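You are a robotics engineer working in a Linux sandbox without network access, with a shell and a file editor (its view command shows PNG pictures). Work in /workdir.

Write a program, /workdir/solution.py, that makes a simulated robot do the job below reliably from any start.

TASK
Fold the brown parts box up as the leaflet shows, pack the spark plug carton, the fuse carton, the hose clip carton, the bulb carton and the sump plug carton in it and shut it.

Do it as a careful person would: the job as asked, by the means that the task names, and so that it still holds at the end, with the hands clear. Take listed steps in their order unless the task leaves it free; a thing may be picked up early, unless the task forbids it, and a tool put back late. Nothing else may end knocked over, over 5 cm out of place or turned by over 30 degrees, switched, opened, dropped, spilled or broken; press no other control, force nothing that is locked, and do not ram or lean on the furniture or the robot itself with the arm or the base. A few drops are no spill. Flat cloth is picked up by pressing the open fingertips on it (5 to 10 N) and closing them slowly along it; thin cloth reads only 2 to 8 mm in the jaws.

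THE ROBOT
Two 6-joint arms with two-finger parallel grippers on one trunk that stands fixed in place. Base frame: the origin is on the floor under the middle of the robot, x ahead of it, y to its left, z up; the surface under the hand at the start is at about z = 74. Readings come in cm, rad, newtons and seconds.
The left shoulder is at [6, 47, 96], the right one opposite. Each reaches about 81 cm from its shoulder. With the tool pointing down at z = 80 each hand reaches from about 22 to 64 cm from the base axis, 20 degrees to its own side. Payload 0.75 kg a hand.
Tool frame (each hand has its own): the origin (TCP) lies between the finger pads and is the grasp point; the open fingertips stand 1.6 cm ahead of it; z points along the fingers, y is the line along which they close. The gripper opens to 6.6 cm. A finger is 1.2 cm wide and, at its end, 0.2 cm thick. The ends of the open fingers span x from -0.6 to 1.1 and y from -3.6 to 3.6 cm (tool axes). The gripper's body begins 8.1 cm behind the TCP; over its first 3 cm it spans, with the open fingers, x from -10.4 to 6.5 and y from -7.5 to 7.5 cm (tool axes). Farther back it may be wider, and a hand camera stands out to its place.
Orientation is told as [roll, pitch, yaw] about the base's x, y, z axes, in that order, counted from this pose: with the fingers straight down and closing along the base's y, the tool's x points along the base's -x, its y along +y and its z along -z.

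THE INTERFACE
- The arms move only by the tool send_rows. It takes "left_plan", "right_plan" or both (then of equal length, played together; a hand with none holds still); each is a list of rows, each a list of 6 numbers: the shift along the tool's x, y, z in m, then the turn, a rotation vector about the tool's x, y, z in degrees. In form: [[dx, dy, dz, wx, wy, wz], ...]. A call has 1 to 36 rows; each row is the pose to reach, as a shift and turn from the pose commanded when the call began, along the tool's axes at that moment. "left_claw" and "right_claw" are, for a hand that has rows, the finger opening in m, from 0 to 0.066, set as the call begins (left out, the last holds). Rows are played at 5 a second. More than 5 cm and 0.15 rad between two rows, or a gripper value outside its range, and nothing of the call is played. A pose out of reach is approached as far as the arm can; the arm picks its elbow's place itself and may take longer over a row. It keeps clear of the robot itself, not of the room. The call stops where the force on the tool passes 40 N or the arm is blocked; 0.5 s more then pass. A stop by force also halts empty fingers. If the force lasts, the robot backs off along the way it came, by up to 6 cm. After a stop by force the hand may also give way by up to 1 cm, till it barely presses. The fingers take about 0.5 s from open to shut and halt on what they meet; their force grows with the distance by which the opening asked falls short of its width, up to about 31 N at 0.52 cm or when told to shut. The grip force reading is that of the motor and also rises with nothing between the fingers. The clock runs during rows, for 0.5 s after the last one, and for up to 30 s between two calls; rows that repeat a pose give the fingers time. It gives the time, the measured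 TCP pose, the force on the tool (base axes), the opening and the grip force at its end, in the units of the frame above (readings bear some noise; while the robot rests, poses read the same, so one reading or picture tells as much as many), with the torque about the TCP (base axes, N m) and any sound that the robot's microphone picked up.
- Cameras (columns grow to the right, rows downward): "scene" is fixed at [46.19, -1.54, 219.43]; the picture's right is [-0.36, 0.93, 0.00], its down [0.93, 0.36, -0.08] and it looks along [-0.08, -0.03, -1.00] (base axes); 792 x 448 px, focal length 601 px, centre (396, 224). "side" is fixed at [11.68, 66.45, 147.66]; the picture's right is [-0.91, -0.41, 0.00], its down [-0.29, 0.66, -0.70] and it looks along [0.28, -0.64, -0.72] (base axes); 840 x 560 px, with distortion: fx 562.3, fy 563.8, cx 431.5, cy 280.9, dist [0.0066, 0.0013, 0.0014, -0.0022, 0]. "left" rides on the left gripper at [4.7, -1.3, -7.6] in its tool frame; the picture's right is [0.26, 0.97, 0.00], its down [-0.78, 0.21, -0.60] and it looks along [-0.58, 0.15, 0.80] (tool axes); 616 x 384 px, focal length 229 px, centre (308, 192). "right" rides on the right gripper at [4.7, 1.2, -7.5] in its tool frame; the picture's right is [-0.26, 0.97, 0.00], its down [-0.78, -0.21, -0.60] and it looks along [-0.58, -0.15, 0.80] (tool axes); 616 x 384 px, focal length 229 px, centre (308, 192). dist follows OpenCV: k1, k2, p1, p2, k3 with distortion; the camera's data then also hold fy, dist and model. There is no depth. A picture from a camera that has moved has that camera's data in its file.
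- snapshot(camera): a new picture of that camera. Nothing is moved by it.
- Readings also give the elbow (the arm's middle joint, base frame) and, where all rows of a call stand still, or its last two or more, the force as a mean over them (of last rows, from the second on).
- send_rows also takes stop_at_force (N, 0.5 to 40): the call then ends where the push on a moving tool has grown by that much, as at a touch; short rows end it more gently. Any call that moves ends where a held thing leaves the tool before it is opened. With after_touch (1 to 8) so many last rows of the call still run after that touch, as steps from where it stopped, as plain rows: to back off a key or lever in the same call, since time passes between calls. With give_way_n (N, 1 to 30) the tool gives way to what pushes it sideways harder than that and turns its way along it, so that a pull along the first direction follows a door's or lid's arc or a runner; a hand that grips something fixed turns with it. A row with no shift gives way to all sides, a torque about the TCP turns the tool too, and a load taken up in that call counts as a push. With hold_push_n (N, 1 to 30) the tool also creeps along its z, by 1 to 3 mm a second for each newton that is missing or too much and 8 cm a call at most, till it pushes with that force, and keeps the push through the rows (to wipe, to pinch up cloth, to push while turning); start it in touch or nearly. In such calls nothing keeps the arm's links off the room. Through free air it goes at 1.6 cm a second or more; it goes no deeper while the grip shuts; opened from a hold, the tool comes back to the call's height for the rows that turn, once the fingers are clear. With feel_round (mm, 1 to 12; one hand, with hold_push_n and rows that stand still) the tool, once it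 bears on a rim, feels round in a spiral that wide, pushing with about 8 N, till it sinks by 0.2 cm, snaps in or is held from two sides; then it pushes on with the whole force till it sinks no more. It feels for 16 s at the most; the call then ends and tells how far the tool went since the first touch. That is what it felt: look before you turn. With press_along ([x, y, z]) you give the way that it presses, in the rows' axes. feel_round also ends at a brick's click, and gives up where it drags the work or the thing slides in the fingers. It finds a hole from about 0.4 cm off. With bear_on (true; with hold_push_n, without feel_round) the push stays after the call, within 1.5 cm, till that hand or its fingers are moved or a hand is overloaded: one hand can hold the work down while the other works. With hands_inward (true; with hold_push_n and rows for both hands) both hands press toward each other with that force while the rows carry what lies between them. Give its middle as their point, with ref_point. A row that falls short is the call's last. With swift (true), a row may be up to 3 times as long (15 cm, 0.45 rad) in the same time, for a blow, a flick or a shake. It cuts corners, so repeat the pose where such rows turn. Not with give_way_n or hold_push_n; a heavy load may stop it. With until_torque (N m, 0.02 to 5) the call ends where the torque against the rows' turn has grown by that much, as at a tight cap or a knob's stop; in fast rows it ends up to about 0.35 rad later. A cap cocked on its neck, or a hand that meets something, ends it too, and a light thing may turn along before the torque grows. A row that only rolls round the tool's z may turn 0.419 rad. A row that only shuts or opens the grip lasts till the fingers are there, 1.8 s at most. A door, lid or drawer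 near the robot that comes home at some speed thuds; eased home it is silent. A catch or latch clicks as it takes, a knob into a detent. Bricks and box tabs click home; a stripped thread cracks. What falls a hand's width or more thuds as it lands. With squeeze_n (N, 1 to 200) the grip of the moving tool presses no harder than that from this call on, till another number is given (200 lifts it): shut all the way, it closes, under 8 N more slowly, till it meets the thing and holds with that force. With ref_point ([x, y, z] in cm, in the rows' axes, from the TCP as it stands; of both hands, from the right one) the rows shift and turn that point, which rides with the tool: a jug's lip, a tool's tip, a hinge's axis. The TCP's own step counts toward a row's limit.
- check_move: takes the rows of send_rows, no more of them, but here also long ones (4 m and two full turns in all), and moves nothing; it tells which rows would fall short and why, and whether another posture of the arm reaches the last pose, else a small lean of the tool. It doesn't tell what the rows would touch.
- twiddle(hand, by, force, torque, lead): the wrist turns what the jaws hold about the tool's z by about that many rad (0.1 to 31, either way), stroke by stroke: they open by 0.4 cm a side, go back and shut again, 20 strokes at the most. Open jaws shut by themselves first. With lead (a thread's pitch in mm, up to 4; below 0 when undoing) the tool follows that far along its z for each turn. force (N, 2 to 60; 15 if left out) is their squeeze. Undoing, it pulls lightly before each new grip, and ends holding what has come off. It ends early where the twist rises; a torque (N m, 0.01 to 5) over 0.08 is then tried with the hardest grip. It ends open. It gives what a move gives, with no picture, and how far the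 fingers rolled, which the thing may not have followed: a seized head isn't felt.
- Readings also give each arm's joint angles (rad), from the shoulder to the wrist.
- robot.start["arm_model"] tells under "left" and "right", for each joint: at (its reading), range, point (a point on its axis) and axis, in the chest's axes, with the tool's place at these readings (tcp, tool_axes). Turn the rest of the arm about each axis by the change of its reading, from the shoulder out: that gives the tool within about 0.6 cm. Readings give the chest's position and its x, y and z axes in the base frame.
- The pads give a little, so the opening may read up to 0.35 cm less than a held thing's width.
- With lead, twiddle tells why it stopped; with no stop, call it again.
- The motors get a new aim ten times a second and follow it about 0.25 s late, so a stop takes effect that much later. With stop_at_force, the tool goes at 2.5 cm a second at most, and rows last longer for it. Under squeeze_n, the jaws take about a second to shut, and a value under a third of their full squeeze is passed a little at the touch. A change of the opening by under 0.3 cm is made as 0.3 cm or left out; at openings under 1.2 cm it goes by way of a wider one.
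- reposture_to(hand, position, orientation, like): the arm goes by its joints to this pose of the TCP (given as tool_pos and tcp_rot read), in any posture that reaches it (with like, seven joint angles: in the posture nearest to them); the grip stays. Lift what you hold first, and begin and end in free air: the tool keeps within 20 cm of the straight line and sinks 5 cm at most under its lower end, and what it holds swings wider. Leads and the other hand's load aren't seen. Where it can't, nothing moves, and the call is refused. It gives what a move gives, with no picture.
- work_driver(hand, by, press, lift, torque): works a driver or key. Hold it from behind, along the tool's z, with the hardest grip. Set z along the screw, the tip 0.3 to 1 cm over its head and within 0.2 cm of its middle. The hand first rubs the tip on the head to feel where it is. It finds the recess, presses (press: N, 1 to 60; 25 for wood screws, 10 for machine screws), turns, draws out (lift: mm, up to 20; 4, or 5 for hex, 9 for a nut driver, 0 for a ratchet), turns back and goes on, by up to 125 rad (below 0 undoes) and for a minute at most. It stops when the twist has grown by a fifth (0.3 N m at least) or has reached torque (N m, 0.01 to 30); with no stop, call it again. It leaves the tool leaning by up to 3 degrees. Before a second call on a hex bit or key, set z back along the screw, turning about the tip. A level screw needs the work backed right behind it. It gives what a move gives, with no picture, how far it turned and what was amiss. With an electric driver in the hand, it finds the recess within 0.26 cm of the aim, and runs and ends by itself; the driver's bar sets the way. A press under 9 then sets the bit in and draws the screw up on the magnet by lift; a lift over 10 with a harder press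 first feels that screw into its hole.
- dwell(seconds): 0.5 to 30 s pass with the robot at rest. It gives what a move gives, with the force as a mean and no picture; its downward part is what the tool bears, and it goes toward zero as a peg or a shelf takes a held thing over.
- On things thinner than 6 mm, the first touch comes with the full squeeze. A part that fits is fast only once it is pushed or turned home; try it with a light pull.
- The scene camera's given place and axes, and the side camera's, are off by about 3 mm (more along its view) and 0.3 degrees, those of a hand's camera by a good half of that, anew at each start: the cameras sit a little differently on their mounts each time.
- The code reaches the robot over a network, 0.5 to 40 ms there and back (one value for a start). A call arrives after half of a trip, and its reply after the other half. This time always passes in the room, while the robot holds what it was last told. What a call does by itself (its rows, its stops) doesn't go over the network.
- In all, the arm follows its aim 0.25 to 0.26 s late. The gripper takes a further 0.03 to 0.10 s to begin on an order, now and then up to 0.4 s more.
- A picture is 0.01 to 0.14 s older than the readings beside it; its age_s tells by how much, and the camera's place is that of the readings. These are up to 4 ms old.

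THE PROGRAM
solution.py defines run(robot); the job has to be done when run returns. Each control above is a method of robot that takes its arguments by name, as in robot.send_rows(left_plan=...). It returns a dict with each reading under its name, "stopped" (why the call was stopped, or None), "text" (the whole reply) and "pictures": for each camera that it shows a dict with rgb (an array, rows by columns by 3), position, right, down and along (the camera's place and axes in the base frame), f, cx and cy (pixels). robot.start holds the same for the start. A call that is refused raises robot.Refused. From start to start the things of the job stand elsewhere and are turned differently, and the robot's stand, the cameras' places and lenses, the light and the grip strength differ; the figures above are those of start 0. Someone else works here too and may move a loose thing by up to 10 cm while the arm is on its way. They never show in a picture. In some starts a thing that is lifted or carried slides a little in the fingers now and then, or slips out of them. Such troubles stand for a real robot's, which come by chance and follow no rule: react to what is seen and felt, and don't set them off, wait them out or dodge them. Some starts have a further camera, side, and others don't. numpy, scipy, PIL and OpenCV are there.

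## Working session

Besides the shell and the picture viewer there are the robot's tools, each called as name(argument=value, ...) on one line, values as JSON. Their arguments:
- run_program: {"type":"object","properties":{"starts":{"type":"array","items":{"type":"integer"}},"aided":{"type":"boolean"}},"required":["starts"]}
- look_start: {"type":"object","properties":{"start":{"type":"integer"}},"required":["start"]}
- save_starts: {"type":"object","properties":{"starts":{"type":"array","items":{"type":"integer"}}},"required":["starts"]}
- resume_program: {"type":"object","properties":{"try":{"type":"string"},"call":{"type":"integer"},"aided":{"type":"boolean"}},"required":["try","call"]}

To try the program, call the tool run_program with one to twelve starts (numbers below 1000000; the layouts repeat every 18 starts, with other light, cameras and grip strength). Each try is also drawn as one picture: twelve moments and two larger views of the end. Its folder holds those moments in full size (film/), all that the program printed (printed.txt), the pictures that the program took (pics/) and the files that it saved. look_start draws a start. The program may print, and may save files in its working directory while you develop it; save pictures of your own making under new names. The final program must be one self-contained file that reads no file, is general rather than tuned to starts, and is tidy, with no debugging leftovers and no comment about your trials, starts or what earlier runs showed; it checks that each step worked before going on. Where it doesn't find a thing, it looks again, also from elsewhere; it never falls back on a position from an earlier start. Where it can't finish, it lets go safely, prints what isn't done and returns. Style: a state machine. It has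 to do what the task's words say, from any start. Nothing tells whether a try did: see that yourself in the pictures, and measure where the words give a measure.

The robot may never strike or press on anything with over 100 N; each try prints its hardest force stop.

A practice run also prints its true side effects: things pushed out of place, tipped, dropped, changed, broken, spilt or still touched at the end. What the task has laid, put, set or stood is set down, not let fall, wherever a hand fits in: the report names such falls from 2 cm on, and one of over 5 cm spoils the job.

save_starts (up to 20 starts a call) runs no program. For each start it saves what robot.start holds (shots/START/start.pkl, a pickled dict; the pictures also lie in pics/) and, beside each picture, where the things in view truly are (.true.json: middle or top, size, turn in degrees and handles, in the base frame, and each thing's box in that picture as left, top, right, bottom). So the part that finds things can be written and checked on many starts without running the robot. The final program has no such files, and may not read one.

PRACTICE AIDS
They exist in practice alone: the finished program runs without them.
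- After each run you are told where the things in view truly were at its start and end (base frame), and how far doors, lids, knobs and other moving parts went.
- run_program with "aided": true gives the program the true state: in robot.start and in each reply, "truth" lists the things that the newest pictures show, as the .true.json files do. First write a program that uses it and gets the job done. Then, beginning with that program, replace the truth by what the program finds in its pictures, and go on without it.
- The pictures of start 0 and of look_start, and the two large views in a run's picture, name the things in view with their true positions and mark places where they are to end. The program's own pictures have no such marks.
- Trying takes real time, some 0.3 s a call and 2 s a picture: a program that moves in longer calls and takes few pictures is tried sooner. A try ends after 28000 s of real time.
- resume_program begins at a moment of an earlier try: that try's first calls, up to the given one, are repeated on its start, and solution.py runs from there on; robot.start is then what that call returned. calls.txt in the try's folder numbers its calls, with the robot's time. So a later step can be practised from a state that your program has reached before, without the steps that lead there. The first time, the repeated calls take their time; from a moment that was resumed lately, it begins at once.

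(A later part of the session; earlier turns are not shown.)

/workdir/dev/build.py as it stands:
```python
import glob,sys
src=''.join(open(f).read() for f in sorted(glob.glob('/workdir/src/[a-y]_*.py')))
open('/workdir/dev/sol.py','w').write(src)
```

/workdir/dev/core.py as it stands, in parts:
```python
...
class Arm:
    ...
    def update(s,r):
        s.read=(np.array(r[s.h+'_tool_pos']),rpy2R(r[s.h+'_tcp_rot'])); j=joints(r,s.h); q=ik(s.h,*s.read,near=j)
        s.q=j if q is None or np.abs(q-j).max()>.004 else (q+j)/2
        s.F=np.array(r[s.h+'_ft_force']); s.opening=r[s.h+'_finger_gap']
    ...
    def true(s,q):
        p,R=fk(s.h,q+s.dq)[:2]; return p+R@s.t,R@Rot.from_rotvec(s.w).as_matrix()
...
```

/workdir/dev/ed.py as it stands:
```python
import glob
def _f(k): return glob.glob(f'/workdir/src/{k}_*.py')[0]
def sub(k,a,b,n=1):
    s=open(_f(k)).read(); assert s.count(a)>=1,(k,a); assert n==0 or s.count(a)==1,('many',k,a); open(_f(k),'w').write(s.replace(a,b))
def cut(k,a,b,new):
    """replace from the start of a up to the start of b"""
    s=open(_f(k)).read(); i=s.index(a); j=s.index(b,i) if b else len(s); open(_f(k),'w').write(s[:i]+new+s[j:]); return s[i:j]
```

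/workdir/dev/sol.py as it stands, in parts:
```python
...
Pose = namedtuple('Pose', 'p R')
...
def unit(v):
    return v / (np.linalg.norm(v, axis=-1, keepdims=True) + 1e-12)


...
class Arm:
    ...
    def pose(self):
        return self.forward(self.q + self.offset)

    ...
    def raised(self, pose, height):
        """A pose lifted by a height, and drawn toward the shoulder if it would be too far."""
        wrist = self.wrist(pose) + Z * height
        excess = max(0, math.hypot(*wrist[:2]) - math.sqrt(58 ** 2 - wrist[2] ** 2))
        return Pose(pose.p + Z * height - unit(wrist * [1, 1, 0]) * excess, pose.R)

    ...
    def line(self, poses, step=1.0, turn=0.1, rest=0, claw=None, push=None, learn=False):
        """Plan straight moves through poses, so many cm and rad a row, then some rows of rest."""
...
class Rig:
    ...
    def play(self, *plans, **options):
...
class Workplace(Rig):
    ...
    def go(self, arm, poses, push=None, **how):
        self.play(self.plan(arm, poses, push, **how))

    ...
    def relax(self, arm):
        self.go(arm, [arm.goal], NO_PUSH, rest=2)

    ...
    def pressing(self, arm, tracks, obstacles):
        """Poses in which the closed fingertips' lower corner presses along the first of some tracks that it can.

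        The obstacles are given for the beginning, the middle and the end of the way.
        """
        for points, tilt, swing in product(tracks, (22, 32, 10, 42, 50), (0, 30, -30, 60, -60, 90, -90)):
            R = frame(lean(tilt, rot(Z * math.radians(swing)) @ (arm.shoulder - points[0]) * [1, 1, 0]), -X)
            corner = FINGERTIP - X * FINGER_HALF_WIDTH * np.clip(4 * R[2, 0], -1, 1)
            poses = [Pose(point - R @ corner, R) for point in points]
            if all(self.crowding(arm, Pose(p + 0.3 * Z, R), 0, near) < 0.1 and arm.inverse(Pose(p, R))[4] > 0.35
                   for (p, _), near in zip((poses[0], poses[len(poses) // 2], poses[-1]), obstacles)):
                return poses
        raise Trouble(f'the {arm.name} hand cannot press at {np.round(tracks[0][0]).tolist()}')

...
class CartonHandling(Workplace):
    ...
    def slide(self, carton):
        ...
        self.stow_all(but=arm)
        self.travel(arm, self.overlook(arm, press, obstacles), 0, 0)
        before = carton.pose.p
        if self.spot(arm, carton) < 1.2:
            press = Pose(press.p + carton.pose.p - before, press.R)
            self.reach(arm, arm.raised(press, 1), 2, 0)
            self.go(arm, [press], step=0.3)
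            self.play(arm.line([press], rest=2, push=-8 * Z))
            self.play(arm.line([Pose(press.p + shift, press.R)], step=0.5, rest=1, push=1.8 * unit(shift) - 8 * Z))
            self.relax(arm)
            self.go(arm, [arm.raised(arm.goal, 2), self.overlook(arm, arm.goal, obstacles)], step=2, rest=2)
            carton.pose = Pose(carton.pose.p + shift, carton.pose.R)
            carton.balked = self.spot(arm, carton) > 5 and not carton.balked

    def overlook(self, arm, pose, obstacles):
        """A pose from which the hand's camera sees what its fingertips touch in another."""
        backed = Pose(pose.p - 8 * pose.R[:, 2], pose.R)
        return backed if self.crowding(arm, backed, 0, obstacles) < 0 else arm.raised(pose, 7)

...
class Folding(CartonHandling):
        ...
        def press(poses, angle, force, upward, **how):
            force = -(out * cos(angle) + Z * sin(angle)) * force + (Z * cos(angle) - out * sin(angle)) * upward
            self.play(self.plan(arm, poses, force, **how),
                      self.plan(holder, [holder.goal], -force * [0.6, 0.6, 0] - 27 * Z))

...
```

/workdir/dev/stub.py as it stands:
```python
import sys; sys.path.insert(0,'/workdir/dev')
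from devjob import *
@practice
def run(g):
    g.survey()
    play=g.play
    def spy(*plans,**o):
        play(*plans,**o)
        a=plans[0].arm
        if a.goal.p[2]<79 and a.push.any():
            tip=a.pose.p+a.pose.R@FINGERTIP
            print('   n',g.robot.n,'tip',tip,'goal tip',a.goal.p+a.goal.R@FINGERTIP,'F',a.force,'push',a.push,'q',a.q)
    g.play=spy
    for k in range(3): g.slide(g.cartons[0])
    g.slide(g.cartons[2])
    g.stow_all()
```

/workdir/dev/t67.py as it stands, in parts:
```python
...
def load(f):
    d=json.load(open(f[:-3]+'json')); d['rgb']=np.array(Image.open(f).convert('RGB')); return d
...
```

```bash
cd /workdir/dev; python - <<'E'
from ed import *
sub('d', """        The obstacles are given for the beginning, the middle and the end of the way.
        \"\"\"
        for points, tilt, swing in product(tracks, (22, 32, 10, 42, 50), (0, 30, -30, 60, -60, 90, -90)):
""", """        The obstacles are given for the beginning, the middle and the end of the way. Fingers that lean far
        over grip poorly, so they come last.
        \"\"\"
        choices = [each for tilts in ((22, 32, 10), (42,), (50,)) for each in product(tracks, tilts)]
        for (points, tilt), swing in product(choices, (0, 30, -30, 60, -60, 90, -90)):
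""")
sub('e', """            self.play(arm.line([Pose(press.p + shift, press.R)], step=0.5, rest=1, push=1.8 * unit(shift) - 8 * Z))
            self.relax(arm)
            self.go(arm, [arm.raised(arm.goal, 2), self.overlook(arm, arm.goal, obstacles)], step=2, rest=2)
            carton.pose = Pose(carton.pose.p + shift, carton.pose.R)
""", """            if arm.pose.p[2] > press.p[2] - 0.8:
                self.play(arm.line([Pose(press.p + shift, press.R)], step=0.5, rest=1, push=1.8 * unit(shift) - 8 * Z))
                carton.pose = Pose(carton.pose.p + shift, carton.pose.R)
            self.relax(arm)
            self.go(arm, [arm.raised(arm.goal, 2), self.overlook(arm, arm.goal, obstacles)], step=2, rest=2)
""")
E
python build.py; awk 'length>120' sol.py; cat dry2.py | head -60; cp stub.py ../solution.py
```

```text
"""dry run: ideal arms, truth instead of vision"""
import traceback,sys,json,pickle,time
from sol import *
from scipy.spatial.distance import cdist
np.set_printoptions(precision=1,suppress=True,linewidth=200)
class Fake:
    class Refused(Exception): pass
    def __init__(s,n): s.start=pickle.load(open(f'/workdir/shots/{n}/start.pkl','rb'))
def truth(n):
    import glob
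    T={}
    for f in glob.glob(f'/workdir/shots/{n}/pics/*.true.json'): T.update({t['name']:t for t in json.load(open(f))['things']})
    return T
REST={'side':92,'front ear':88,'back ear':95,'wing':95,'flap':76}
class Dry(Job):
    TRIES=1
    def __init__(s,n,verbose=0):
        super().__init__(Fake(n)); s.T=truth(n); s.verbose=verbose; s.t=0; s.calls=0; s.npic=0; s.clear(); s.moves=[]; s.stack=[]
    def clear(s): s.where={}; s.w=dict(apart=99,low=99,plat=99,leaf=0,q1=0,cart=99)
    def reposture(s,arm,p): arm.q=arm.inverse(Pose(p,TOOL_DOWN)); arm.restart()
    def dwell(s,t): s.t+=t; s.calls+=1
    def settle(s,*a): s.t+=1; s.calls+=1
    def find_blank(s):
        s.bench,s.leaflet=bench_maps(Picture(s.robot.start['pictures']['scene'])); b=s.T['brown parts box']
        s.box=Box(vec(*b['centre'][:2],74),math.radians(b['yaw']))
        for c in s.cartons:
            t=s.T.get(c.name+' carton'); c.pose=Pose(vec(*t['centre']),rot(Z*math.radians(t['yaw'])))
    def calibrate_on_blank(s):
        for arm in s.arms:
            for offset, away, across, roll in CALIBRATION_VIEWS:
                point = s.box.centre + vec(*offset) * [1, arm.side, 1]
                out = unit((point - arm.shoulder) * [1, 1, 0])
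                axes = frame(-Z + out * away + np.cross(Z, out) * across * arm.side, rot(Z * math.radians(roll * arm.side)) @ -out)
                s.swing(arm, arm.raised(Pose(point, axes), 0), claw=OPEN, rest=2)
            s.stow(arm)
    def find_cartons(s): pass
    def spot(s,*a): s.npic+=1; return 0.
    def hand_picture(s,a): return None
    def cartons_show(s): return False
    def look(s,ranges=None,viewer=None):
        s.npic+=3
        for h in ranges or {}:
            if h in('back','lid'): s.box.angle[h]={'back':43,'lid':12}[h] if s.stack!=['shut'] else 90
            elif 'wing' in h and ranges[h][1]==120: s.box.angle[h]=62
            elif ranges[h][1]<=45: s.box.angle[h]=20
            elif ranges[h][1]>100: s.box.angle[h]=[v for k,v in REST.items() if k in h][0]
        return s.box.angle
    def pinch(s,arm,what,*a): s.go(arm,[arm.goal],claw=0,rest=4)
    def transfer(s,c,plan,*a):
        s.moves.append(f'{c.name}:{plan.arm.name[0]}:{plan.cost:.1f}'); s.cw=c.size[1]; c.fit=lambda *a:(None,0); s.cur=c
        r=super().transfer(c,plan,*a); s.cw=0; s.cur=None; return r
    def slide(s,c): s.moves.append(f'SLIDE {c.name}'); s.cur=c; super().slide(c); s.cur=None
    cw=0; cur=None
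    def clamp_front(s): s.cw=1; super().clamp_front(); s.cw=0
    def play(s,*plans,**o):
        n=max(len(p.rows) for p in plans); w=s.w; s.t+=n*.2+.5; s.calls+=1
        for p in plans:
            if p.claw is not None: p.arm.gap=max(p.claw,s.cw)
            if p.push is not None: p.arm.push=p.push
        if s.box is None or s.cartons[0].pose is None: return
```

run_program(starts=[67,211,229,247,265,283], aided=true)

```text
start 67: the program ran to its end; ended at 94 s after 46 calls; force stops 0; side effects: none; picture: runs/091_start67/film.png
truly, at the start (base frame, cm): brown parts box middle [41.0, -6.7, 74.1], turned 158.0 degrees; spark plug carton middle [63.8, 8.3, 75.1], turned -98.0 degrees; brown parts box inside top [41.0, -6.9, 74.3], turned 158.0 degrees; fuse carton middle [45.0, 23.2, 75.0], turned 165.0 degrees; hose clip carton middle [21.8, 28.9, 75.2], turned -90.0 degrees; bulb carton middle [42.5, -44.6, 75.1], turned 72.0 degrees; sump plug carton middle [25.9, -45.2, 75.1], turned -138.0 degrees; brown parts box right front ear middle [32.9, 7.3, 74.1], turned to -0.0 degrees (shut 90.0, open 0.0); brown parts box lid middle [33.7, -24.9, 74.1], turned to -0.0 degrees (shut 90.0, open 0.0); brown parts box back wall middle [37.3, -16.1, 74.1], turned to -0.0 degrees (shut 90.0, open 0.0); brown parts box left lid wing middle [44.5, -29.6, 74.1], turned to 0.0 degrees (shut 90.0, open 0.0); brown parts box lid flap middle [30.4, -33.4, 74.1], turned to 0.0 degrees (shut 90.0, open 0.0); brown parts box wall top middle [45.9, 5.4, 74.1], turned to -0.0 degrees (shut 90.0, open 0.0); brown parts box right lid wing middle [22.8, -20.9, 74.1], turned to 0.0 degrees (shut 90.0, open 0.0); brown parts box inner wall middle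 [47.0, 8.1, 74.1], turned to -0.0 degrees (shut 90.0, open 0.0); brown parts box left back ear middle [49.2, -20.8, 74.1], turned to 0.0 degrees (shut 90.0, open 0.0)
truly, at the end (base frame, cm): brown parts box middle [41.0, -6.7, 74.1], turned 158.0 degrees; spark plug carton middle [65.8, 1.1, 75.1], turned -98.0 degrees; brown parts box inside top [41.0, -6.9, 74.3], turned 158.0 degrees; fuse carton middle [45.0, 23.2, 75.0], turned 165.0 degrees; hose clip carton middle [21.8, 28.9, 75.2], turned -90.0 degrees; bulb carton middle [42.5, -44.6, 75.1], turned 72.0 degrees; sump plug carton middle [25.9, -45.2, 75.1], turned -138.0 degrees; brown parts box inner wall middle [47.0, 8.1, 74.1], turned to -0.0 degrees (shut 90.0, open 0.0); brown parts box left front ear middle [56.6, -2.2, 74.1], turned to -0.0 degrees (shut 90.0, open 0.0); brown parts box wall top middle [45.9, 5.4, 74.1], turned to -0.0 degrees (shut 90.0, open 0.0); brown parts box front wall middle [44.8, 2.6, 74.1], turned to -0.0 degrees (shut 90.0, open 0.0); brown parts box left side middle [52.9, -11.5, 74.1], turned to 0.0 degrees (shut 90.0, open 0.0); brown parts box right front ear middle [32.9, 7.3, 74.1], turned to -0.0 degrees (shut 90.0, open 0.0); brown parts box right side middle [29.1, -2.0, 74.1], turned to 0.0 degrees (shut 90.0, open 0.0); brown parts box left back ear middle [49.2, -20.8, 74.1], turned to 0.0 degrees (shut 90.0, open 0.0); leaflet middle [72.9, -23.7, 87.3], turned -106.0 degrees
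truly, parts that move: brown parts box right front ear turns from 90 (shut) to 0 (open) degrees: -0 at the start, -0 to -0 on the way, -0 at the end; brown parts box lid turns from 90 (shut) to 0 (open) degrees: -0 at the start, -0 to -0 on the way, -0 at the end; brown parts box back wall turns from 90 (shut) to 0 (open) degrees: -0 at the start, -0 to -0 on the way, -0 at the end; brown parts box left lid wing turns from 90 (shut) to 0 (open) degrees: 0 at the start, 0 to 0 on the way, 0 at the end; brown parts box lid flap turns from 90 (shut) to 0 (open) degrees: 0 at the start, 0 to 0 on the way, 0 at the end; brown parts box wall top turns from 90 (shut) to 0 (open) degrees: -0 at the start, -0 to -0 on the way, -0 at the end; brown parts box right lid wing turns from 90 (shut) to 0 (open) degrees: 0 at the start, 0 to 0 on the way, 0 at the end; brown parts box inner wall turns from 90 (shut) to 0 (open) degrees: -0 at the start, -0 to -0 on the way, -0 at the end

start 211: the program ran to its end; ended at 151 s after 87 calls; force stops 0; side effects: none; picture: runs/091_start211/film.png
truly, at the start (base frame, cm): brown parts box middle [41.0, -6.7, 74.1], turned 158.0 degrees; spark plug carton middle [63.8, 8.3, 75.1], turned -98.0 degrees; brown parts box inside top [41.0, -6.9, 74.3], turned 158.0 degrees; fuse carton middle [45.0, 23.2, 75.0], turned 165.0 degrees; hose clip carton middle [21.8, 28.9, 75.2], turned -90.0 degrees; bulb carton middle [42.5, -44.6, 75.1], turned 72.0 degrees; sump plug carton middle [25.9, -45.2, 75.1], turned -138.0 degrees; brown parts box right front ear middle [32.9, 7.3, 74.1], turned to -0.0 degrees (shut 90.0, open 0.0); brown parts box right side middle [29.1, -2.0, 74.1], turned to 0.0 degrees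 (shut 90.0, open 0.0); brown parts box front wall middle [44.8, 2.6, 74.1], turned to -0.0 degrees (shut 90.0, open 0.0); brown parts box wall top middle [45.9, 5.4, 74.1], turned to -0.0 degrees (shut 90.0, open 0.0); brown parts box inner wall middle [47.0, 8.1, 74.1], turned to -0.0 degrees (shut 90.0, open 0.0); brown parts box lid middle [33.7, -24.9, 74.1], turned to -0.0 degrees (shut 90.0, open 0.0); brown parts box back wall middle [37.3, -16.1, 74.1], turned to -0.0 degrees (shut 90.0, open 0.0); brown parts box left lid wing middle [44.5, -29.6, 74.1], turned to 0.0 degrees (shut 90.0, open 0.0); brown parts box left back ear middle [49.2, -20.8, 74.1], turned to 0.0 degrees (shut 90.0, open 0.0)
truly, at the end (base frame, cm): brown parts box middle [41.0, -6.7, 74.1], turned 158.0 degrees; spark plug carton middle [54.9, 32.1, 75.1], turned -97.0 degrees; brown parts box inside top [41.0, -6.9, 74.3], turned 158.0 degrees; fuse carton middle [45.0, 23.2, 75.0], turned 165.0 degrees; hose clip carton middle [26.1, 22.5, 75.2], turned -90.0 degrees; bulb carton middle [42.5, -44.6, 75.1], turned 72.0 degrees; sump plug carton middle [25.9, -45.2, 75.1], turned -138.0 degrees; amber lens middle [37.8, 66.2, 75.9], turned -90.0 degrees; clear lens middle [37.8, 75.9, 75.9], turned -90.0 degrees; red lens middle [37.8, 85.6, 75.9], turned -90.0 degrees; chrome bezel middle [48.8, 74.6, 76.0], turned -90.0 degrees; bezel rest middle [48.8, 74.6, 74.8], turned -90.0 degrees; brown parts box lid flap middle [30.4, -33.4, 74.1], turned to 0.0 degrees (shut 90.0, open 0.0)
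truly, parts that move: brown parts box right front ear turns from 90 (shut) to 0 (open) degrees: -0 at the start, -0 to -0 on the way, -0 at the end; brown parts box right side turns from 90 (shut) to 0 (open) degrees: 0 at the start, 0 to 0 on the way, 0 at the end; brown parts box front wall turns from 90 (shut) to 0 (open) degrees: -0 at the start, -0 to -0 on the way, -0 at the end; brown parts box wall top turns from 90 (shut) to 0 (open) degrees: -0 at the start, -0 to -0 on the way, -0 at the end; brown parts box inner wall turns from 90 (shut) to 0 (open) degrees: -0 at the start, -0 to -0 on the way, -0 at the end; brown parts box lid turns from 90 (shut) to 0 (open) degrees: -0 at the start, -0 to -0 on the way, -0 at the end; brown parts box back wall turns from 90 (shut) to 0 (open) degrees: -0 at the start, -0 to -0 on the way, -0 at the end; brown parts box left lid wing turns from 90 (shut) to 0 (open) degrees: 0 at the start, 0 to 0 on the way, 0 at the end

start 229: the program ran to its end; ended at 150 s after 87 calls; force stops 0; side effects: none; picture: runs/091_start229/film.png
truly, at the start (base frame, cm): brown parts box middle [41.0, -6.7, 74.1], turned 158.0 degrees; spark plug carton middle [63.8, 8.3, 75.1], turned -98.0 degrees; brown parts box inside top [41.0, -6.9, 74.3], turned 158.0 degrees; fuse carton middle [45.0, 23.2, 75.0], turned 165.0 degrees; hose clip carton middle [21.8, 28.9, 75.2], turned -90.0 degrees; bulb carton middle [42.5, -44.6, 75.1], turned 72.0 degrees; sump plug carton middle [25.9, -45.2, 75.1], turned -138.0 degrees; brown parts box back wall middle [37.3, -16.1, 74.1], turned to -0.0 degrees (shut 90.0, open 0.0); brown parts box lid middle [33.7, -24.9, 74.1], turned to -0.0 degrees (shut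 90.0, open 0.0); brown parts box left back ear middle [49.2, -20.8, 74.1], turned to 0.0 degrees (shut 90.0, open 0.0); brown parts box left lid wing middle [44.5, -29.6, 74.1], turned to 0.0 degrees (shut 90.0, open 0.0); brown parts box right lid wing middle [22.8, -20.9, 74.1], turned to 0.0 degrees (shut 90.0, open 0.0); brown parts box right back ear middle [25.4, -11.3, 74.1], turned to 0.0 degrees (shut 90.0, open 0.0); brown parts box lid flap middle [30.4, -33.4, 74.1], turned to 0.0 degrees (shut 90.0, open 0.0); brown parts box left side middle [52.9, -11.5, 74.1], turned to 0.0 degrees (shut 90.0, open 0.0); brown parts box right front ear middle [32.9, 7.3, 74.1], turned to -0.0 degrees (shut 90.0, open 0.0)
truly, at the end (base frame, cm): brown parts box middle [41.0, -6.7, 74.1], turned 158.0 degrees; spark plug carton middle [58.8, 32.3, 75.1], turned -97.0 degrees; brown parts box inside top [41.0, -6.9, 74.3], turned 158.0 degrees; fuse carton middle [45.0, 23.2, 75.0], turned 165.0 degrees; hose clip carton middle [25.8, 35.9, 75.2], turned -90.0 degrees; bulb carton middle [42.5, -44.6, 75.1], turned 72.0 degrees; sump plug carton middle [25.9, -45.2, 75.1], turned -138.0 degrees; amber lens middle [37.8, 66.2, 75.9], turned -90.0 degrees; clear lens middle [37.8, 75.9, 75.9], turned -90.0 degrees; red lens middle [37.8, 85.6, 75.9], turned -90.0 degrees; chrome bezel middle [48.8, 74.6, 76.0], turned -90.0 degrees; bezel rest middle [48.8, 74.6, 74.8], turned -90.0 degrees; brown parts box lid flap middle [30.4, -33.4, 74.1], turned to 0.0 degrees (shut 90.0, open 0.0)
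truly, parts that move: brown parts box back wall turns from 90 (shut) to 0 (open) degrees: -0 at the start, -0 to -0 on the way, -0 at the end; brown parts box lid turns from 90 (shut) to 0 (open) degrees: -0 at the start, -0 to -0 on the way, -0 at the end; brown parts box left back ear turns from 90 (shut) to 0 (open) degrees: 0 at the start, 0 to 0 on the way, 0 at the end; brown parts box left lid wing turns from 90 (shut) to 0 (open) degrees: 0 at the start, 0 to 0 on the way, 0 at the end; brown parts box right lid wing turns from 90 (shut) to 0 (open) degrees: 0 at the start, 0 to 0 on the way, 0 at the end; brown parts box right back ear turns from 90 (shut) to 0 (open) degrees: 0 at the start, 0 to 0 on the way, 0 at the end; brown parts box lid flap turns from 90 (shut) to 0 (open) degrees: 0 at the start, 0 to 0 on the way, 0 at the end; brown parts box left side turns from 90 (shut) to 0 (open) degrees: 0 at the start, 0 to 0 on the way, 0 at the end

start 247: the program ran to its end; ended at 150 s after 87 calls; force stops 0; side effects: none; picture: runs/091_start247/film.png
truly, at the start (base frame, cm): brown parts box middle [41.0, -6.7, 74.1], turned 158.0 degrees; spark plug carton middle [63.8, 8.3, 75.1], turned -98.0 degrees; brown parts box inside top [41.0, -6.9, 74.3], turned 158.0 degrees; fuse carton middle [45.0, 23.2, 75.0], turned 165.0 degrees; hose clip carton middle [21.8, 28.9, 75.2], turned -90.0 degrees; bulb carton middle [42.5, -44.6, 75.1], turned 72.0 degrees; sump plug carton middle [25.9, -45.2, 75.1], turned -138.0 degrees; brown parts box lid middle [33.7, -24.9, 74.1], turned to -0.0 degrees (shut 90.0, open 0.0); brown parts box back wall middle [37.3, -16.1, 74.1], turned to -0.0 degrees (shut 90.0, open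 0.0); brown parts box left lid wing middle [44.5, -29.6, 74.1], turned to 0.0 degrees (shut 90.0, open 0.0); brown parts box right front ear middle [32.9, 7.3, 74.1], turned to -0.0 degrees (shut 90.0, open 0.0); brown parts box left back ear middle [49.2, -20.8, 74.1], turned to 0.0 degrees (shut 90.0, open 0.0); brown parts box lid flap middle [30.4, -33.4, 74.1], turned to 0.0 degrees (shut 90.0, open 0.0); brown parts box right lid wing middle [22.8, -20.9, 74.1], turned to 0.0 degrees (shut 90.0, open 0.0); brown parts box right side middle [29.1, -2.0, 74.1], turned to 0.0 degrees (shut 90.0, open 0.0); brown parts box right back ear middle [25.4, -11.3, 74.1], turned to 0.0 degrees (shut 90.0, open 0.0)
truly, at the end (base frame, cm): brown parts box middle [41.0, -6.7, 74.1], turned 158.0 degrees; spark plug carton middle [58.6, 32.3, 75.1], turned -96.0 degrees; brown parts box inside top [41.0, -6.9, 74.3], turned 158.0 degrees; fuse carton middle [45.0, 23.2, 75.0], turned 165.0 degrees; hose clip carton middle [26.0, 22.1, 75.2], turned -89.0 degrees; bulb carton middle [42.5, -44.6, 75.1], turned 72.0 degrees; sump plug carton middle [25.9, -45.2, 75.1], turned -138.0 degrees; brown parts box lid flap middle [30.4, -33.4, 74.1], turned to 0.0 degrees (shut 90.0, open 0.0)
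truly, parts that move: brown parts box lid turns from 90 (shut) to 0 (open) degrees: -0 at the start, -0 to -0 on the way, -0 at the end; brown parts box back wall turns from 90 (shut) to 0 (open) degrees: -0 at the start, -0 to -0 on the way, -0 at the end; brown parts box left lid wing turns from 90 (shut) to 0 (open) degrees: 0 at the start, 0 to 0 on the way, 0 at the end; brown parts box right front ear turns from 90 (shut) to 0 (open) degrees: -0 at the start, -0 to -0 on the way, -0 at the end; brown parts box left back ear turns from 90 (shut) to 0 (open) degrees: 0 at the start, 0 to 0 on the way, 0 at the end; brown parts box lid flap turns from 90 (shut) to 0 (open) degrees: 0 at the start, 0 to 0 on the way, 0 at the end; brown parts box right lid wing turns from 90 (shut) to 0 (open) degrees: 0 at the start, 0 to 0 on the way, 0 at the end; brown parts box right side turns from 90 (shut) to 0 (open) degrees: 0 at the start, 0 to 0 on the way, 0 at the end

start 265: the program ran to its end; ended at 150 s after 86 calls; force stops 0; side effects: none; picture: runs/091_start265/film.png
truly, at the start (base frame, cm): brown parts box middle [41.0, -6.7, 74.1], turned 158.0 degrees; spark plug carton middle [63.8, 8.3, 75.1], turned -98.0 degrees; brown parts box inside top [41.0, -6.9, 74.3], turned 158.0 degrees; fuse carton middle [45.0, 23.2, 75.0], turned 165.0 degrees; hose clip carton middle [21.8, 28.9, 75.2], turned -90.0 degrees; bulb carton middle [42.5, -44.6, 75.1], turned 72.0 degrees; sump plug carton middle [25.9, -45.2, 75.1], turned -138.0 degrees; brown parts box left lid wing middle [44.5, -29.6, 74.1], turned to 0.0 degrees (shut 90.0, open 0.0); brown parts box lid middle [33.7, -24.9, 74.1], turned to -0.0 degrees (shut 90.0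, open 0.0); brown parts box lid flap middle [30.4, -33.4, 74.1], turned to 0.0 degrees (shut 90.0, open 0.0); brown parts box left back ear middle [49.2, -20.8, 74.1], turned to 0.0 degrees (shut 90.0, open 0.0); brown parts box back wall middle [37.3, -16.1, 74.1], turned to -0.0 degrees (shut 90.0, open 0.0); brown parts box right front ear middle [32.9, 7.3, 74.1], turned to -0.0 degrees (shut 90.0, open 0.0); brown parts box right lid wing middle [22.8, -20.9, 74.1], turned to 0.0 degrees (shut 90.0, open 0.0); brown parts box right side middle [29.1, -2.0, 74.1], turned to 0.0 degrees (shut 90.0, open 0.0); brown parts box front wall middle [44.8, 2.6, 74.1], turned to -0.0 degrees (shut 90.0, open 0.0)
truly, at the end (base frame, cm): brown parts box middle [41.0, -6.7, 74.1], turned 158.0 degrees; spark plug carton middle [58.6, 32.4, 75.1], turned -96.0 degrees; brown parts box inside top [41.0, -6.9, 74.3], turned 158.0 degrees; fuse carton middle [45.0, 23.2, 75.0], turned 165.0 degrees; hose clip carton middle [25.9, 22.0, 75.2], turned -89.0 degrees; bulb carton middle [42.5, -44.6, 75.1], turned 72.0 degrees; sump plug carton middle [25.9, -45.2, 75.1], turned -138.0 degrees; amber lens middle [37.8, 66.2, 75.9], turned -90.0 degrees; clear lens middle [37.8, 75.9, 75.9], turned -90.0 degrees; red lens middle [37.8, 85.6, 75.9], turned -90.0 degrees; chrome bezel middle [48.8, 74.6, 76.0], turned -90.0 degrees; bezel rest middle [48.8, 74.6, 74.8], turned -90.0 degrees; brown parts box lid flap middle [30.4, -33.4, 74.1], turned to 0.0 degrees (shut 90.0, open 0.0)
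truly, parts that move: brown parts box left lid wing turns from 90 (shut) to 0 (open) degrees: 0 at the start, 0 to 0 on the way, 0 at the end; brown parts box lid turns from 90 (shut) to 0 (open) degrees: -0 at the start, -0 to -0 on the way, -0 at the end; brown parts box lid flap turns from 90 (shut) to 0 (open) degrees: 0 at the start, 0 to 0 on the way, 0 at the end; brown parts box left back ear turns from 90 (shut) to 0 (open) degrees: 0 at the start, 0 to 0 on the way, 0 at the end; brown parts box back wall turns from 90 (shut) to 0 (open) degrees: -0 at the start, -0 to -0 on the way, -0 at the end; brown parts box right front ear turns from 90 (shut) to 0 (open) degrees: -0 at the start, -0 to -0 on the way, -0 at the end; brown parts box right lid wing turns from 90 (shut) to 0 (open) degrees: 0 at the start, 0 to 0 on the way, 0 at the end; brown parts box right side turns from 90 (shut) to 0 (open) degrees: 0 at the start, 0 to 0 on the way, 0 at the end

start 283: the program ran to its end; ended at 152 s after 89 calls; force stops 0; side effects: none; picture: runs/091_start283/film.png
truly, at the start (base frame, cm): brown parts box middle [41.0, -6.7, 74.1], turned 158.0 degrees; spark plug carton middle [63.8, 8.3, 75.1], turned -98.0 degrees; brown parts box inside top [41.0, -6.9, 74.3], turned 158.0 degrees; fuse carton middle [45.0, 23.2, 75.0], turned 165.0 degrees; hose clip carton middle [21.8, 28.9, 75.2], turned -90.0 degrees; bulb carton middle [42.5, -44.6, 75.1], turned 72.0 degrees; sump plug carton middle [25.9, -45.2, 75.1], turned -138.0 degrees; brown parts box right front ear middle [32.9, 7.3, 74.1], turned to -0.0 degrees (shut 90.0, open 0.0); brown parts box right side middle [29.1, -2.0, 74.1], turned to 0.0 degrees (shut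 90.0, open 0.0); brown parts box front wall middle [44.8, 2.6, 74.1], turned to -0.0 degrees (shut 90.0, open 0.0); brown parts box wall top middle [45.9, 5.4, 74.1], turned to -0.0 degrees (shut 90.0, open 0.0); brown parts box inner wall middle [47.0, 8.1, 74.1], turned to -0.0 degrees (shut 90.0, open 0.0); brown parts box left lid wing middle [44.5, -29.6, 74.1], turned to 0.0 degrees (shut 90.0, open 0.0); brown parts box right back ear middle [25.4, -11.3, 74.1], turned to 0.0 degrees (shut 90.0, open 0.0); brown parts box lid middle [33.7, -24.9, 74.1], turned to -0.0 degrees (shut 90.0, open 0.0); brown parts box lid flap middle [30.4, -33.4, 74.1], turned to 0.0 degrees (shut 90.0, open 0.0)
truly, at the end (base frame, cm): brown parts box middle [41.0, -6.7, 74.1], turned 158.0 degrees; spark plug carton middle [58.9, 32.3, 75.1], turned -96.0 degrees; brown parts box inside top [41.0, -6.9, 74.3], turned 158.0 degrees; fuse carton middle [45.0, 23.2, 75.0], turned 165.0 degrees; hose clip carton middle [26.2, 35.4, 75.2], turned -90.0 degrees; bulb carton middle [42.5, -44.6, 75.1], turned 72.0 degrees; sump plug carton middle [25.9, -45.2, 75.1], turned -138.0 degrees; amber lens middle [37.8, 66.2, 75.9], turned -90.0 degrees; clear lens middle [37.8, 75.9, 75.9], turned -90.0 degrees; red lens middle [37.8, 85.6, 75.9], turned -90.0 degrees; chrome bezel middle [48.8, 74.6, 76.0], turned -90.0 degrees; bezel rest middle [48.8, 74.6, 74.8], turned -90.0 degrees; brown parts box lid flap middle [30.4, -33.4, 74.1], turned to 0.0 degrees (shut 90.0, open 0.0)
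truly, parts that move: brown parts box right front ear turns from 90 (shut) to 0 (open) degrees: -0 at the start, -0 to -0 on the way, -0 at the end; brown parts box right side turns from 90 (shut) to 0 (open) degrees: 0 at the start, 0 to 0 on the way, 0 at the end; brown parts box front wall turns from 90 (shut) to 0 (open) degrees: -0 at the start, -0 to -0 on the way, -0 at the end; brown parts box wall top turns from 90 (shut) to 0 (open) degrees: -0 at the start, -0 to -0 on the way, -0 at the end; brown parts box inner wall turns from 90 (shut) to 0 (open) degrees: -0 at the start, -0 to -0 on the way, -0 at the end; brown parts box left lid wing turns from 90 (shut) to 0 (open) degrees: 0 at the start, 0 to 0 on the way, 0 at the end; brown parts box right back ear turns from 90 (shut) to 0 (open) degrees: 0 at the start, 0 to 0 on the way, 0 at the end; brown parts box lid turns from 90 (shut) to 0 (open) degrees: -0 at the start, -0 to -0 on the way, -0 at the end
```

```bash
cd /workdir; cp dev/sol_087.py solution.py; sed -n '/^slide/,$p' runs/091_start67/out.txt | cut -c1-250; tail -16 runs/091_start67/trace.txt | cut -c1-200; echo; sed -n '/^slide/,$p' runs/091_start211/out.txt | head -6; grep " slide " runs/091_start211/trace.txt | head -14 | cut -c1-200
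```

```text
slide['spark plug'] @34 t=71
      spot@37 moved 0.4 spark plug [63.38  8.13 75.15] [9.  2.3 2.3] err [-0.42 -0.17  0.05] -0 tilt 0
   n 43 tip [64.01  9.93 74.73] goal tip [64.7   9.63 76.55] F [0.  0.1 1.7] push [ 0.  0. -8.] q [0.55 1.14 0.75 0.04 0.73 0.65]
      spot@46 moved 7.2 spark plug [65.32  1.17 75.15] [9.  2.3 2.3] err [-0.48  0.07  0.05] 1 tilt 0
slide['spark plug'] @46 t=94
Traceback (most recent call last):
  File "/workdir/dev/devjob.py", line 93, in run
    try: body(g)
         ~~~~^^^
  File "solution.py", line 14, in run
    for k in range(3): g.slide(g.cartons[0])
                       ~~~~~~~^^^^^^^^^^^^^^
  File "/workdir/dev/devjob.py", line 85, in f
    try: return getattr(Job,name)(s,*a,**k)
                ~~~~~~~~~~~~~~~~~^^^^^^^^^^
  File "/workdir/dev/sol.py", line 1313, in slide
    press, end = self.pressing(arm, tracks, [obstacles] * 3)
                 ~~~~~~~~~~~~~^^^^^^^^^^^^^^^^^^^^^^^^^^^^^^
  File "/workdir/dev/sol.py", line 998, in pressing
    raise Trouble(f'the {arm.name} hand cannot press at {np.round(tracks[0][0]).tolist()}')
sol.Trouble: the left hand cannot press at [65.0, 1.0, 76.0]

end @46 t=94 real 149 cpu 10
23 55 survey r rows 28 goal [ 3.39  7.78 10.  ] off [ 0.09 -0.14 -0.11] F [0.31 2.49 0.  ] push [0. 0. 0.] gap 6.6
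25 58 survey r rows 10 goal [ 2.06  2.96 10.  ] off [-0.08  0.08 -0.15] F [-2.06 -2.42 -1.3 ] push [0. 0. 0.] gap 6.6
27 61 survey r rows 14 goal [-0.34  6.32  9.  ] off [ 0.09  0.13 -0.25] F [ 0.39 -0.17 -0.4 ] push [0. 0. 0.] gap 6.6
29 65 survey r rows 14 goal [-1.4  14.49 11.  ] off [0.03 0.03 0.03] F [-0.07  0.19 -1.  ] push [0. 0. 0.] gap 6.6
31 66 survey r rows 5 goal [-1.4  14.49 22.  ] off [ 0.21  0.07 -0.08] F [ 0.37  0.15 -1.6 ] push [0. 0. 0.] gap 6.6
32 71 survey r rows 20 goal [-1.85 62.6  30.  ] off [-0.01 -0.05 -0.04] F [-1.47 -0.36 -0.1 ] push [0. 0. 0.] gap 6.6
35 83 slide l rows 30 goal [-11.5  -25.44  10.8 ] off [ 0.51  0.28 -0.19] F [ 4.17 -1.22  0.5 ] push [0. 0. 0.] gap 0.0
36 84 slide l rows 3 goal [-11.5  -25.44  10.8 ] off [ 0.4   0.3  -0.25] F [ 3.43 -1.52  1.1 ] push [0. 0. 0.] gap 0.0
38 85 slide l rows 2 goal [-14.91 -24.55   7.02] off [ 0.36 -0.14 -0.42] F [ 5.15 -0.71 -0.2 ] push [0. 0. 0.] gap 0.0
39 86 slide l rows 3 goal [-14.94 -24.54   5.02] off [ 0.13 -0.07 -0.17] F [ 5.87 -0.1   1.1 ] push [0. 0. 0.] gap 0.0
40 87 slide l rows 2 goal [-14.94 -24.54   5.02] off [0.01 0.01 0.24] F [-6.04  0.24 -1.2 ] push [0. 0. 0.] gap 0.0
41 88 slide l rows 2 goal [-14.94 -24.54   5.02] off [ 0.01 -0.07 -0.09] F [ 4.93 -1.23  0.4 ] push [0. 0. 0.] gap 0.0
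42 90 slide l rows 4 goal [-15.27 -24.48   4.02] off [ 0.14  0.03 -0.29] F [ 5.34 -1.18  1.2 ] push [0. 0. 0.] gap 0.0
43 91 slide l rows 3 goal [-15.27 -24.48   4.02] off [ 0.72  0.02 -1.81] F [ 0.04 -0.09  1.7 ] push [ 0.  0. -8.] gap 0.0
44 92 slide l rows 3 goal [-15.27 -24.48   4.02] off [ 0.25  0.05 -1.12] F [ 2.57 -0.47  0.3 ] push [0. 0. 0.] gap 0.0
45 94 slide l rows 8 goal [-11.1  -25.25  10.8 ] off [-0.33  0.1  -0.15] F [-5.27 -0.31 -0.6 ] push [0. 0. 0.] gap 0.0

slide['spark plug'] @34 t=71
      spot@37 moved 0.5 spark plug [63.5   8.17 75.15] [9.  2.3 2.3] err [-0.3  -0.13  0.05] -0 tilt 0
   n 44 tip [64.62  8.78 76.39] goal tip [64.72  8.64 76.55] F [-0.6  0.3  9.8] push [ 0.  0. -8.] q [0.56 1.15 0.69 0.04 0.75 0.67]
   n 45 tip [61.91 16.79 76.4 ] goal tip [62.05 16.18 76.55] F [ 3.8 -4.3  4.2] push [-0.6  1.7 -8. ] q [0.46 0.88 1.24 0.15 0.49 0.49]
      spot@48 moved 0.4 spark plug [60.8  16.12 75.15] [9.  2.3 2.3] err [-0.2  -0.18  0.05] -1 tilt 0
slide['spark plug'] @48 t=99
35 83 slide l rows 30 goal [-11.63 -24.84  10.8 ] off [ 0.05  0.33 -0.48] F [ 4.09 -0.48  0.3 ] push [0. 0. 0.] gap 0.0
36 84 slide l rows 3 goal [-11.63 -24.84  10.8 ] off [-0.01  0.35 -0.51] F [ 3.5  -1.15  1.3 ] push [0. 0. 0.] gap 0.0
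38 85 slide l rows 2 goal [-14.73 -23.81   7.01] off [ 0.03 -0.14 -0.33] F [ 6.36 -1.27 -0.4 ] push [0. 0. 0.] gap 0.0
39 86 slide l rows 3 goal [-14.77 -23.8    5.01] off [-0.06 -0.13 -0.08] F [ 5.4  -1.02  0.9 ] push [0. 0. 0.] gap 0.0
40 87 slide l rows 2 goal [-14.77 -23.8    5.01] off [-0.15  0.15  0.  ] F [-6.88  2.25 -1.1 ] push [0. 0. 0.] gap 0.0
41 88 slide l rows 2 goal [-14.77 -23.8    5.01] off [0.13 0.1  0.03] F [-6.56  1.73 -1.8 ] push [0. 0. 0.] gap 0.0
42 89 slide l rows 2 goal [-14.77 -23.8    5.01] off [ 0.12 -0.06 -0.1 ] F [ 5.55 -1.39  0.4 ] push [0. 0. 0.] gap 0.0
43 91 slide l rows 5 goal [-15.63 -23.64   4.01] off [ 0.22 -0.08 -0.18] F [ 6.65 -1.69  0.6 ] push [0. 0. 0.] gap 0.0
44 92 slide l rows 3 goal [-15.63 -23.64   4.01] off [ 0.16 -0.06 -0.14] F [ 0.67 -0.05  9.8 ] push [ 0.  0. -8.] gap 0.0
45 96 slide l rows 17 goal [-10.28 -29.59   4.01] off [ 0.35 -0.5  -0.14] F [-5.15  2.53  4.2 ] push [ 1.2  -1.34 -8.  ] gap 0.0
46 97 slide l rows 3 goal [-10.28 -29.59   4.01] off [ 0.29 -0.48 -0.05] F [-2.57 -0.84 -1.6 ] push [0. 0. 0.] gap 0.0
47 99 slide l rows 7 goal [ -6.12 -30.38  10.8 ] off [ 0.23 -0.1   0.13] F [-3.83  0.37 -1.6 ] push [0. 0. 0.] gap 0.0
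49 100 slide l rows 2 goal [ -7.65 -29.26  11.47] off [ 0.13  0.04 -0.16] F [ 4.04 -0.61  0.5 ] push [0. 0. 0.] gap 0.0
50 101 slide l rows 3 goal [ -7.65 -29.26  11.47] off [ 0.13  0.03 -0.17] F [ 3.61 -0.89 -0.1 ] push [0. 0. 0.] gap 0.0
```

```bash
cd /workdir; grep -H "spot@" runs/*/out.txt | awk '{for(i=1;i<=NF;i++) if($i=="moved" && $(i+1)>2.0) print}' | cut -c1-170 | head -50; echo; grep -l "spot@" runs/*/out.txt | wc -l; python - <<'E'
import json,glob,numpy as np
R=[]
for n in range(18):
    T={}
    for f in glob.glob(f'/workdir/shots/{n}/pics/*.true.json'): T.update({t['name']:t for t in json.load(open(f))['things']})
    o=[]
    for k,t in T.items():
        if k.endswith('carton'):
            c=np.array(t['centre'][:2]); r=min(np.linalg.norm(c-[6,47]),np.linalg.norm(c-[6,-47])); o.append(round(r)); R.append(r)
    print(n,o)
print(np.sort(R)[::-1][:15].round())
E
```

```text
runs/054_start13/out.txt:      spot@62 moved 3.5 spark plug [57.72 19.4  75.15] [9.  2.3 2.3] err [-0.18 -0.    0.05] -0 tilt 90
runs/054_start9/out.txt:      spot@45 moved 5.1 hose clip [46.27 31.2  75.2 ] [6.5 3.4 2.4] err [-0.33 -0.1   0.  ] -1 tilt 0
runs/065_start2/out.txt:      spot@572 moved 6.8 hose clip [47.77 29.19 75.2 ] [6.5 3.4 2.4] err [-0.23  0.09  0.  ] -1 tilt 0
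runs/065_start5/out.txt:      spot@557 moved 3.6 hose clip [66.96 35.91 75.2 ] [6.5 3.4 2.4] err [-0.24  0.31  0.  ] -1 tilt 0
runs/066_start6/out.txt:      spot@84 moved 7.2 hose clip [60.87 26.64 75.2 ] [6.5 3.4 2.4] err [0.17 0.64 0.  ] 1 tilt 0
runs/067_start12/out.txt:      spot@44 moved 5.5 fuse [44.97 35.3  75.  ] [7.  2.8 2. ] err [0.57 0.   0.  ] 0 tilt 0
runs/067_start13/out.txt:      spot@45 moved 6.0 spark plug [62.56  9.96 75.15] [9.  2.3 2.3] err [-0.44 -0.04  0.05] 0 tilt 90
runs/067_start13/out.txt:      spot@57 moved 5.9 spark plug [62.08 12.02 75.15] [9.  2.3 2.3] err [-0.42 -0.08  0.05] -1 tilt 180
runs/067_start13/out.txt:      spot@71 moved 6.2 spark plug [60.58 12.75 75.15] [9.  2.3 2.3] err [-0.32 -0.15  0.05] -0 tilt 90
runs/067_start13/out.txt:      spot@85 moved 6.3 spark plug [60.02 14.33 75.15] [9.  2.3 2.3] err [-0.38 -0.07  0.05] -2 tilt 0
runs/067_start13/out.txt:      spot@97 moved 6.2 spark plug [59.61 16.06 75.15] [9.  2.3 2.3] err [-0.39 -0.04  0.05] -1 tilt 90
runs/067_start13/out.txt:      spot@111 moved 6.2 spark plug [58.92 17.72 75.15] [9.  2.3 2.3] err [-0.28  0.02  0.05] -1 tilt 180
runs/067_start13/out.txt:      spot@123 moved 3.8 spark plug [59.42 21.79 75.15] [9.  2.3 2.3] err [-0.28 -0.11  0.05] -1 tilt 90
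runs/067_start16/out.txt:      spot@80 moved 7.9 fuse [23.97 29.22 75.  ] [7.  2.8 2. ] err [-0.13 -0.18  0.  ] 0 tilt 0
runs/067_start16/out.txt:      spot@93 moved 3.9 fuse [26.95 31.36 75.4 ] [7.  2.  2.8] err [0.25 0.46 0.4 ] 1 tilt 0
runs/067_start7/out.txt:      spot@727 moved 9.0 bulb [ 23.22 -50.41  75.1 ] [6.  3.4 2.2] err [-0.08 -0.91  0.  ] -10 tilt 0
runs/067_start8/out.txt:      spot@67 moved 9.4 sump plug [ 50.06 -41.73  75.1 ] [5.5 4.  2.2] err [ 0.66 -0.13  0.  ] -1 tilt 0
runs/069_start18/out.txt:      spot@60 moved 5.4 fuse [56.91 19.52 75.  ] [7.  2.8 2. ] err [-0.49  0.62  0.  ] -3 tilt 0
runs/069_start20/out.txt:      spot@551 moved 9.9 spark plug [31.77 50.3  75.15] [9.  2.3 2.3] err [-0.53  0.2   0.05] -0 tilt 0
runs/069_start21/out.txt:      spot@45 moved 9.0 spark plug [49.02 33.11 75.15] [9.  2.3 2.3] err [-0.98 -0.69  0.05] 2 tilt 0
runs/069_start22/out.txt:      spot@773 moved 6.1 hose clip [58.12 38.67 75.2 ] [6.5 3.4 2.4] err [0.12 0.57 0.  ] 1 tilt 0
runs/069_start23/out.txt:      spot@715 moved 7.2 bulb [ 47.13 -49.03  75.1 ] [6.  3.4 2.2] err [-1.37  0.97  0.  ] -80 tilt 0
runs/069_start26/out.txt:      spot@572 moved 4.8 fuse [51.66 46.55 75.  ] [7.  2.8 2. ] err [1.16 0.25 0.  ] -1 tilt 0
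runs/069_start27/out.txt:      spot@634 moved 3.4 hose clip [40.65  3.22 75.2 ] [6.5 3.4 2.4] err [ 0.05  2.52 -0.3 ] -5 tilt 0
runs/069_start31/out.txt:      spot@736 moved 3.3 hose clip [40.87  3.01 75.2 ] [6.5 3.4 2.4] err [ 0.07  2.51 -1.4 ] -5 tilt 22
runs/072_start19/out.txt:      spot@667 moved 3.0 hose clip [41.37  3.18 75.2 ] [6.5 3.4 2.4] err [ 0.47  2.58 -0.3 ] -2 tilt 0
runs/072_start23/out.txt:      spot@37 moved 5.5 spark plug [41.57 43.15 75.15] [9.  2.3 2.3] err [-0.13  0.15  0.05] 1 tilt 0
runs/072_start29/out.txt:      spot@672 moved 3.2 hose clip [40.47  2.86 75.2 ] [6.5 3.4 2.4] err [-0.03  2.76 -1.4 ] -4 tilt 21
runs/072_start31/out.txt:      spot@47 moved 4.5 spark plug [63.32 11.85 75.15] [9.  2.3 2.3] err [-0.18  0.15  0.05] 2 tilt 90
runs/072_start31/out.txt:      spot@61 moved 4.2 spark plug [62.96 15.64 75.15] [9.  2.3 2.3] err [-0.64  4.04  0.05] -6 tilt 90
runs/072_start31/out.txt:      spot@587 moved 3.3 spark plug [62.87 20.42 75.15] [9.  2.3 2.3] err [-0.03  0.12  0.05] 0 tilt 90
runs/072_start31/out.txt:      spot@601 moved 5.0 spark plug [60.72 18.07 75.15] [9.  2.3 2.3] err [-0.08 -0.03  0.05] -0 tilt 0
runs/072_start31/out.txt:      spot@613 moved 4.7 spark plug [62.26 22.02 75.15] [9.  2.3 2.3] err [-0.14  0.12  0.05] -0 tilt 0
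runs/072_start32/out.txt:      spot@638 moved 7.5 bulb [ 28.82 -42.03  75.1 ] [6.  3.4 2.2] err [0.52 0.47 0.  ] -1 tilt 0
runs/072_start34/out.txt:      spot@37 moved 9.9 spark plug [44.82 40.62 75.15] [9.  2.3 2.3] err [0.12 0.12 0.05] 1 tilt 0
runs/072_start36/out.txt:      spot@92 moved 7.6 hose clip [34.77 41.91 75.2 ] [6.5 3.4 2.4] err [-0.83  0.61  0.  ] -2 tilt 0
runs/073_start31/out.txt:      spot@47 moved 4.8 spark plug [63.4  11.52 75.15] [9.  2.3 2.3] err [-0.2  -0.08  0.05] -0 tilt 90
runs/073_start31/out.txt:      spot@61 moved 5.6 spark plug [63.53 14.03 75.15] [9.  2.3 2.3] err [-0.17  0.03  0.05] 1 tilt 180
runs/074_start20/out.txt:      spot@694 moved 10.0 fuse [33.79 49.41 75.  ] [7.  2.8 2. ] err [-0.11  0.21  0.  ] 1 tilt 0
runs/074_start22/out.txt:      spot@605 moved 7.1 bulb [ 35.06 -45.53  75.1 ] [6.  3.4 2.2] err [0.86 0.37 0.  ] -3 tilt 0
runs/074_start27/out.txt:      spot@37 moved 5.6 hose clip [37.23 31.76 75.2 ] [6.5 3.4 2.4] err [-0.37  0.26  0.  ] -1 tilt 0
runs/074_start31/out.txt:      spot@552 moved 5.6 spark plug [62.73 10.53 75.15] [9.  2.3 2.3] err [-0.27  0.03  0.05] -0 tilt 90
runs/074_start31/out.txt:      spot@566 moved 5.8 spark plug [63.16 12.96 75.15] [9.  2.3 2.3] err [-0.24 -0.04  0.05] -0 tilt 180
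runs/074_start31/out.txt:      spot@577 moved 4.6 spark plug [63.16 16.39 75.15] [9.  2.3 2.3] err [-0.24  0.09  0.05] 0 tilt 90
runs/074_start31/out.txt:      spot@591 moved 4.5 spark plug [63.81 19.88 75.15] [9.  2.3 2.3] err [-0.19  0.08  0.05] 1 tilt 0
runs/074_start31/out.txt:      spot@603 moved 3.9 spark plug [60.84 16.92 75.15] [9.  2.3 2.3] err [-0.06  0.02  0.05] -1 tilt 90
runs/074_start35/out.txt:      spot@513 moved 8.4 spark plug [41.87 34.18 75.15] [9.  2.3 2.3] err [-0.03  0.38  0.05] -0 tilt 0
runs/076_start25/out.txt:      spot@532 moved 7.2 fuse [52.68 35.83 75.  ] [7.  2.8 2. ] err [ 0.58 -0.27  0.  ] -0 tilt 0
runs/076_start29/out.txt:      spot@46 moved 9.6 spark plug [50.02 44.18 75.15] [9.  2.3 2.3] err [-0.18  0.08  0.05] -0 tilt 0
runs/076_start30/out.txt:      spot@44 moved 8.0 fuse [37.4  32.77 75.  ] [7.  2.8 2. ] err [0.6  0.07 0.  ] -2 tilt 0

124
0 [26, 55, 37, 51, 33]
1 [26, 58, 38, 34, 42]
2 [22, 37, 51, 39, 30]
3 [49, 39, 34, 25, 44]
4 [37, 21, 60, 18, 37]
5 [35, 53, 59, 34, 39]
6 [25, 35, 52, 52, 22]
7 [43, 32, 57, 27, 41]
8 [26, 50, 38, 33, 47]
9 [20, 31, 39, 47, 61]
10 [30, 60, 30, 21, 48]
11 [38, 58, 40, 25, 47]
12 [33, 42, 57, 34, 32]
13 [70, 46, 24, 37, 20]
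14 [26, 36, 56, 30, 50]
15 [35, 27, 39, 27, 56]
16 [32, 26, 45, 25, 43]
17 [30, 32, 46, 24, 42]
[70. 61. 60. 60. 59. 58. 58. 57. 57. 56. 56. 55. 53. 52. 52.]
```

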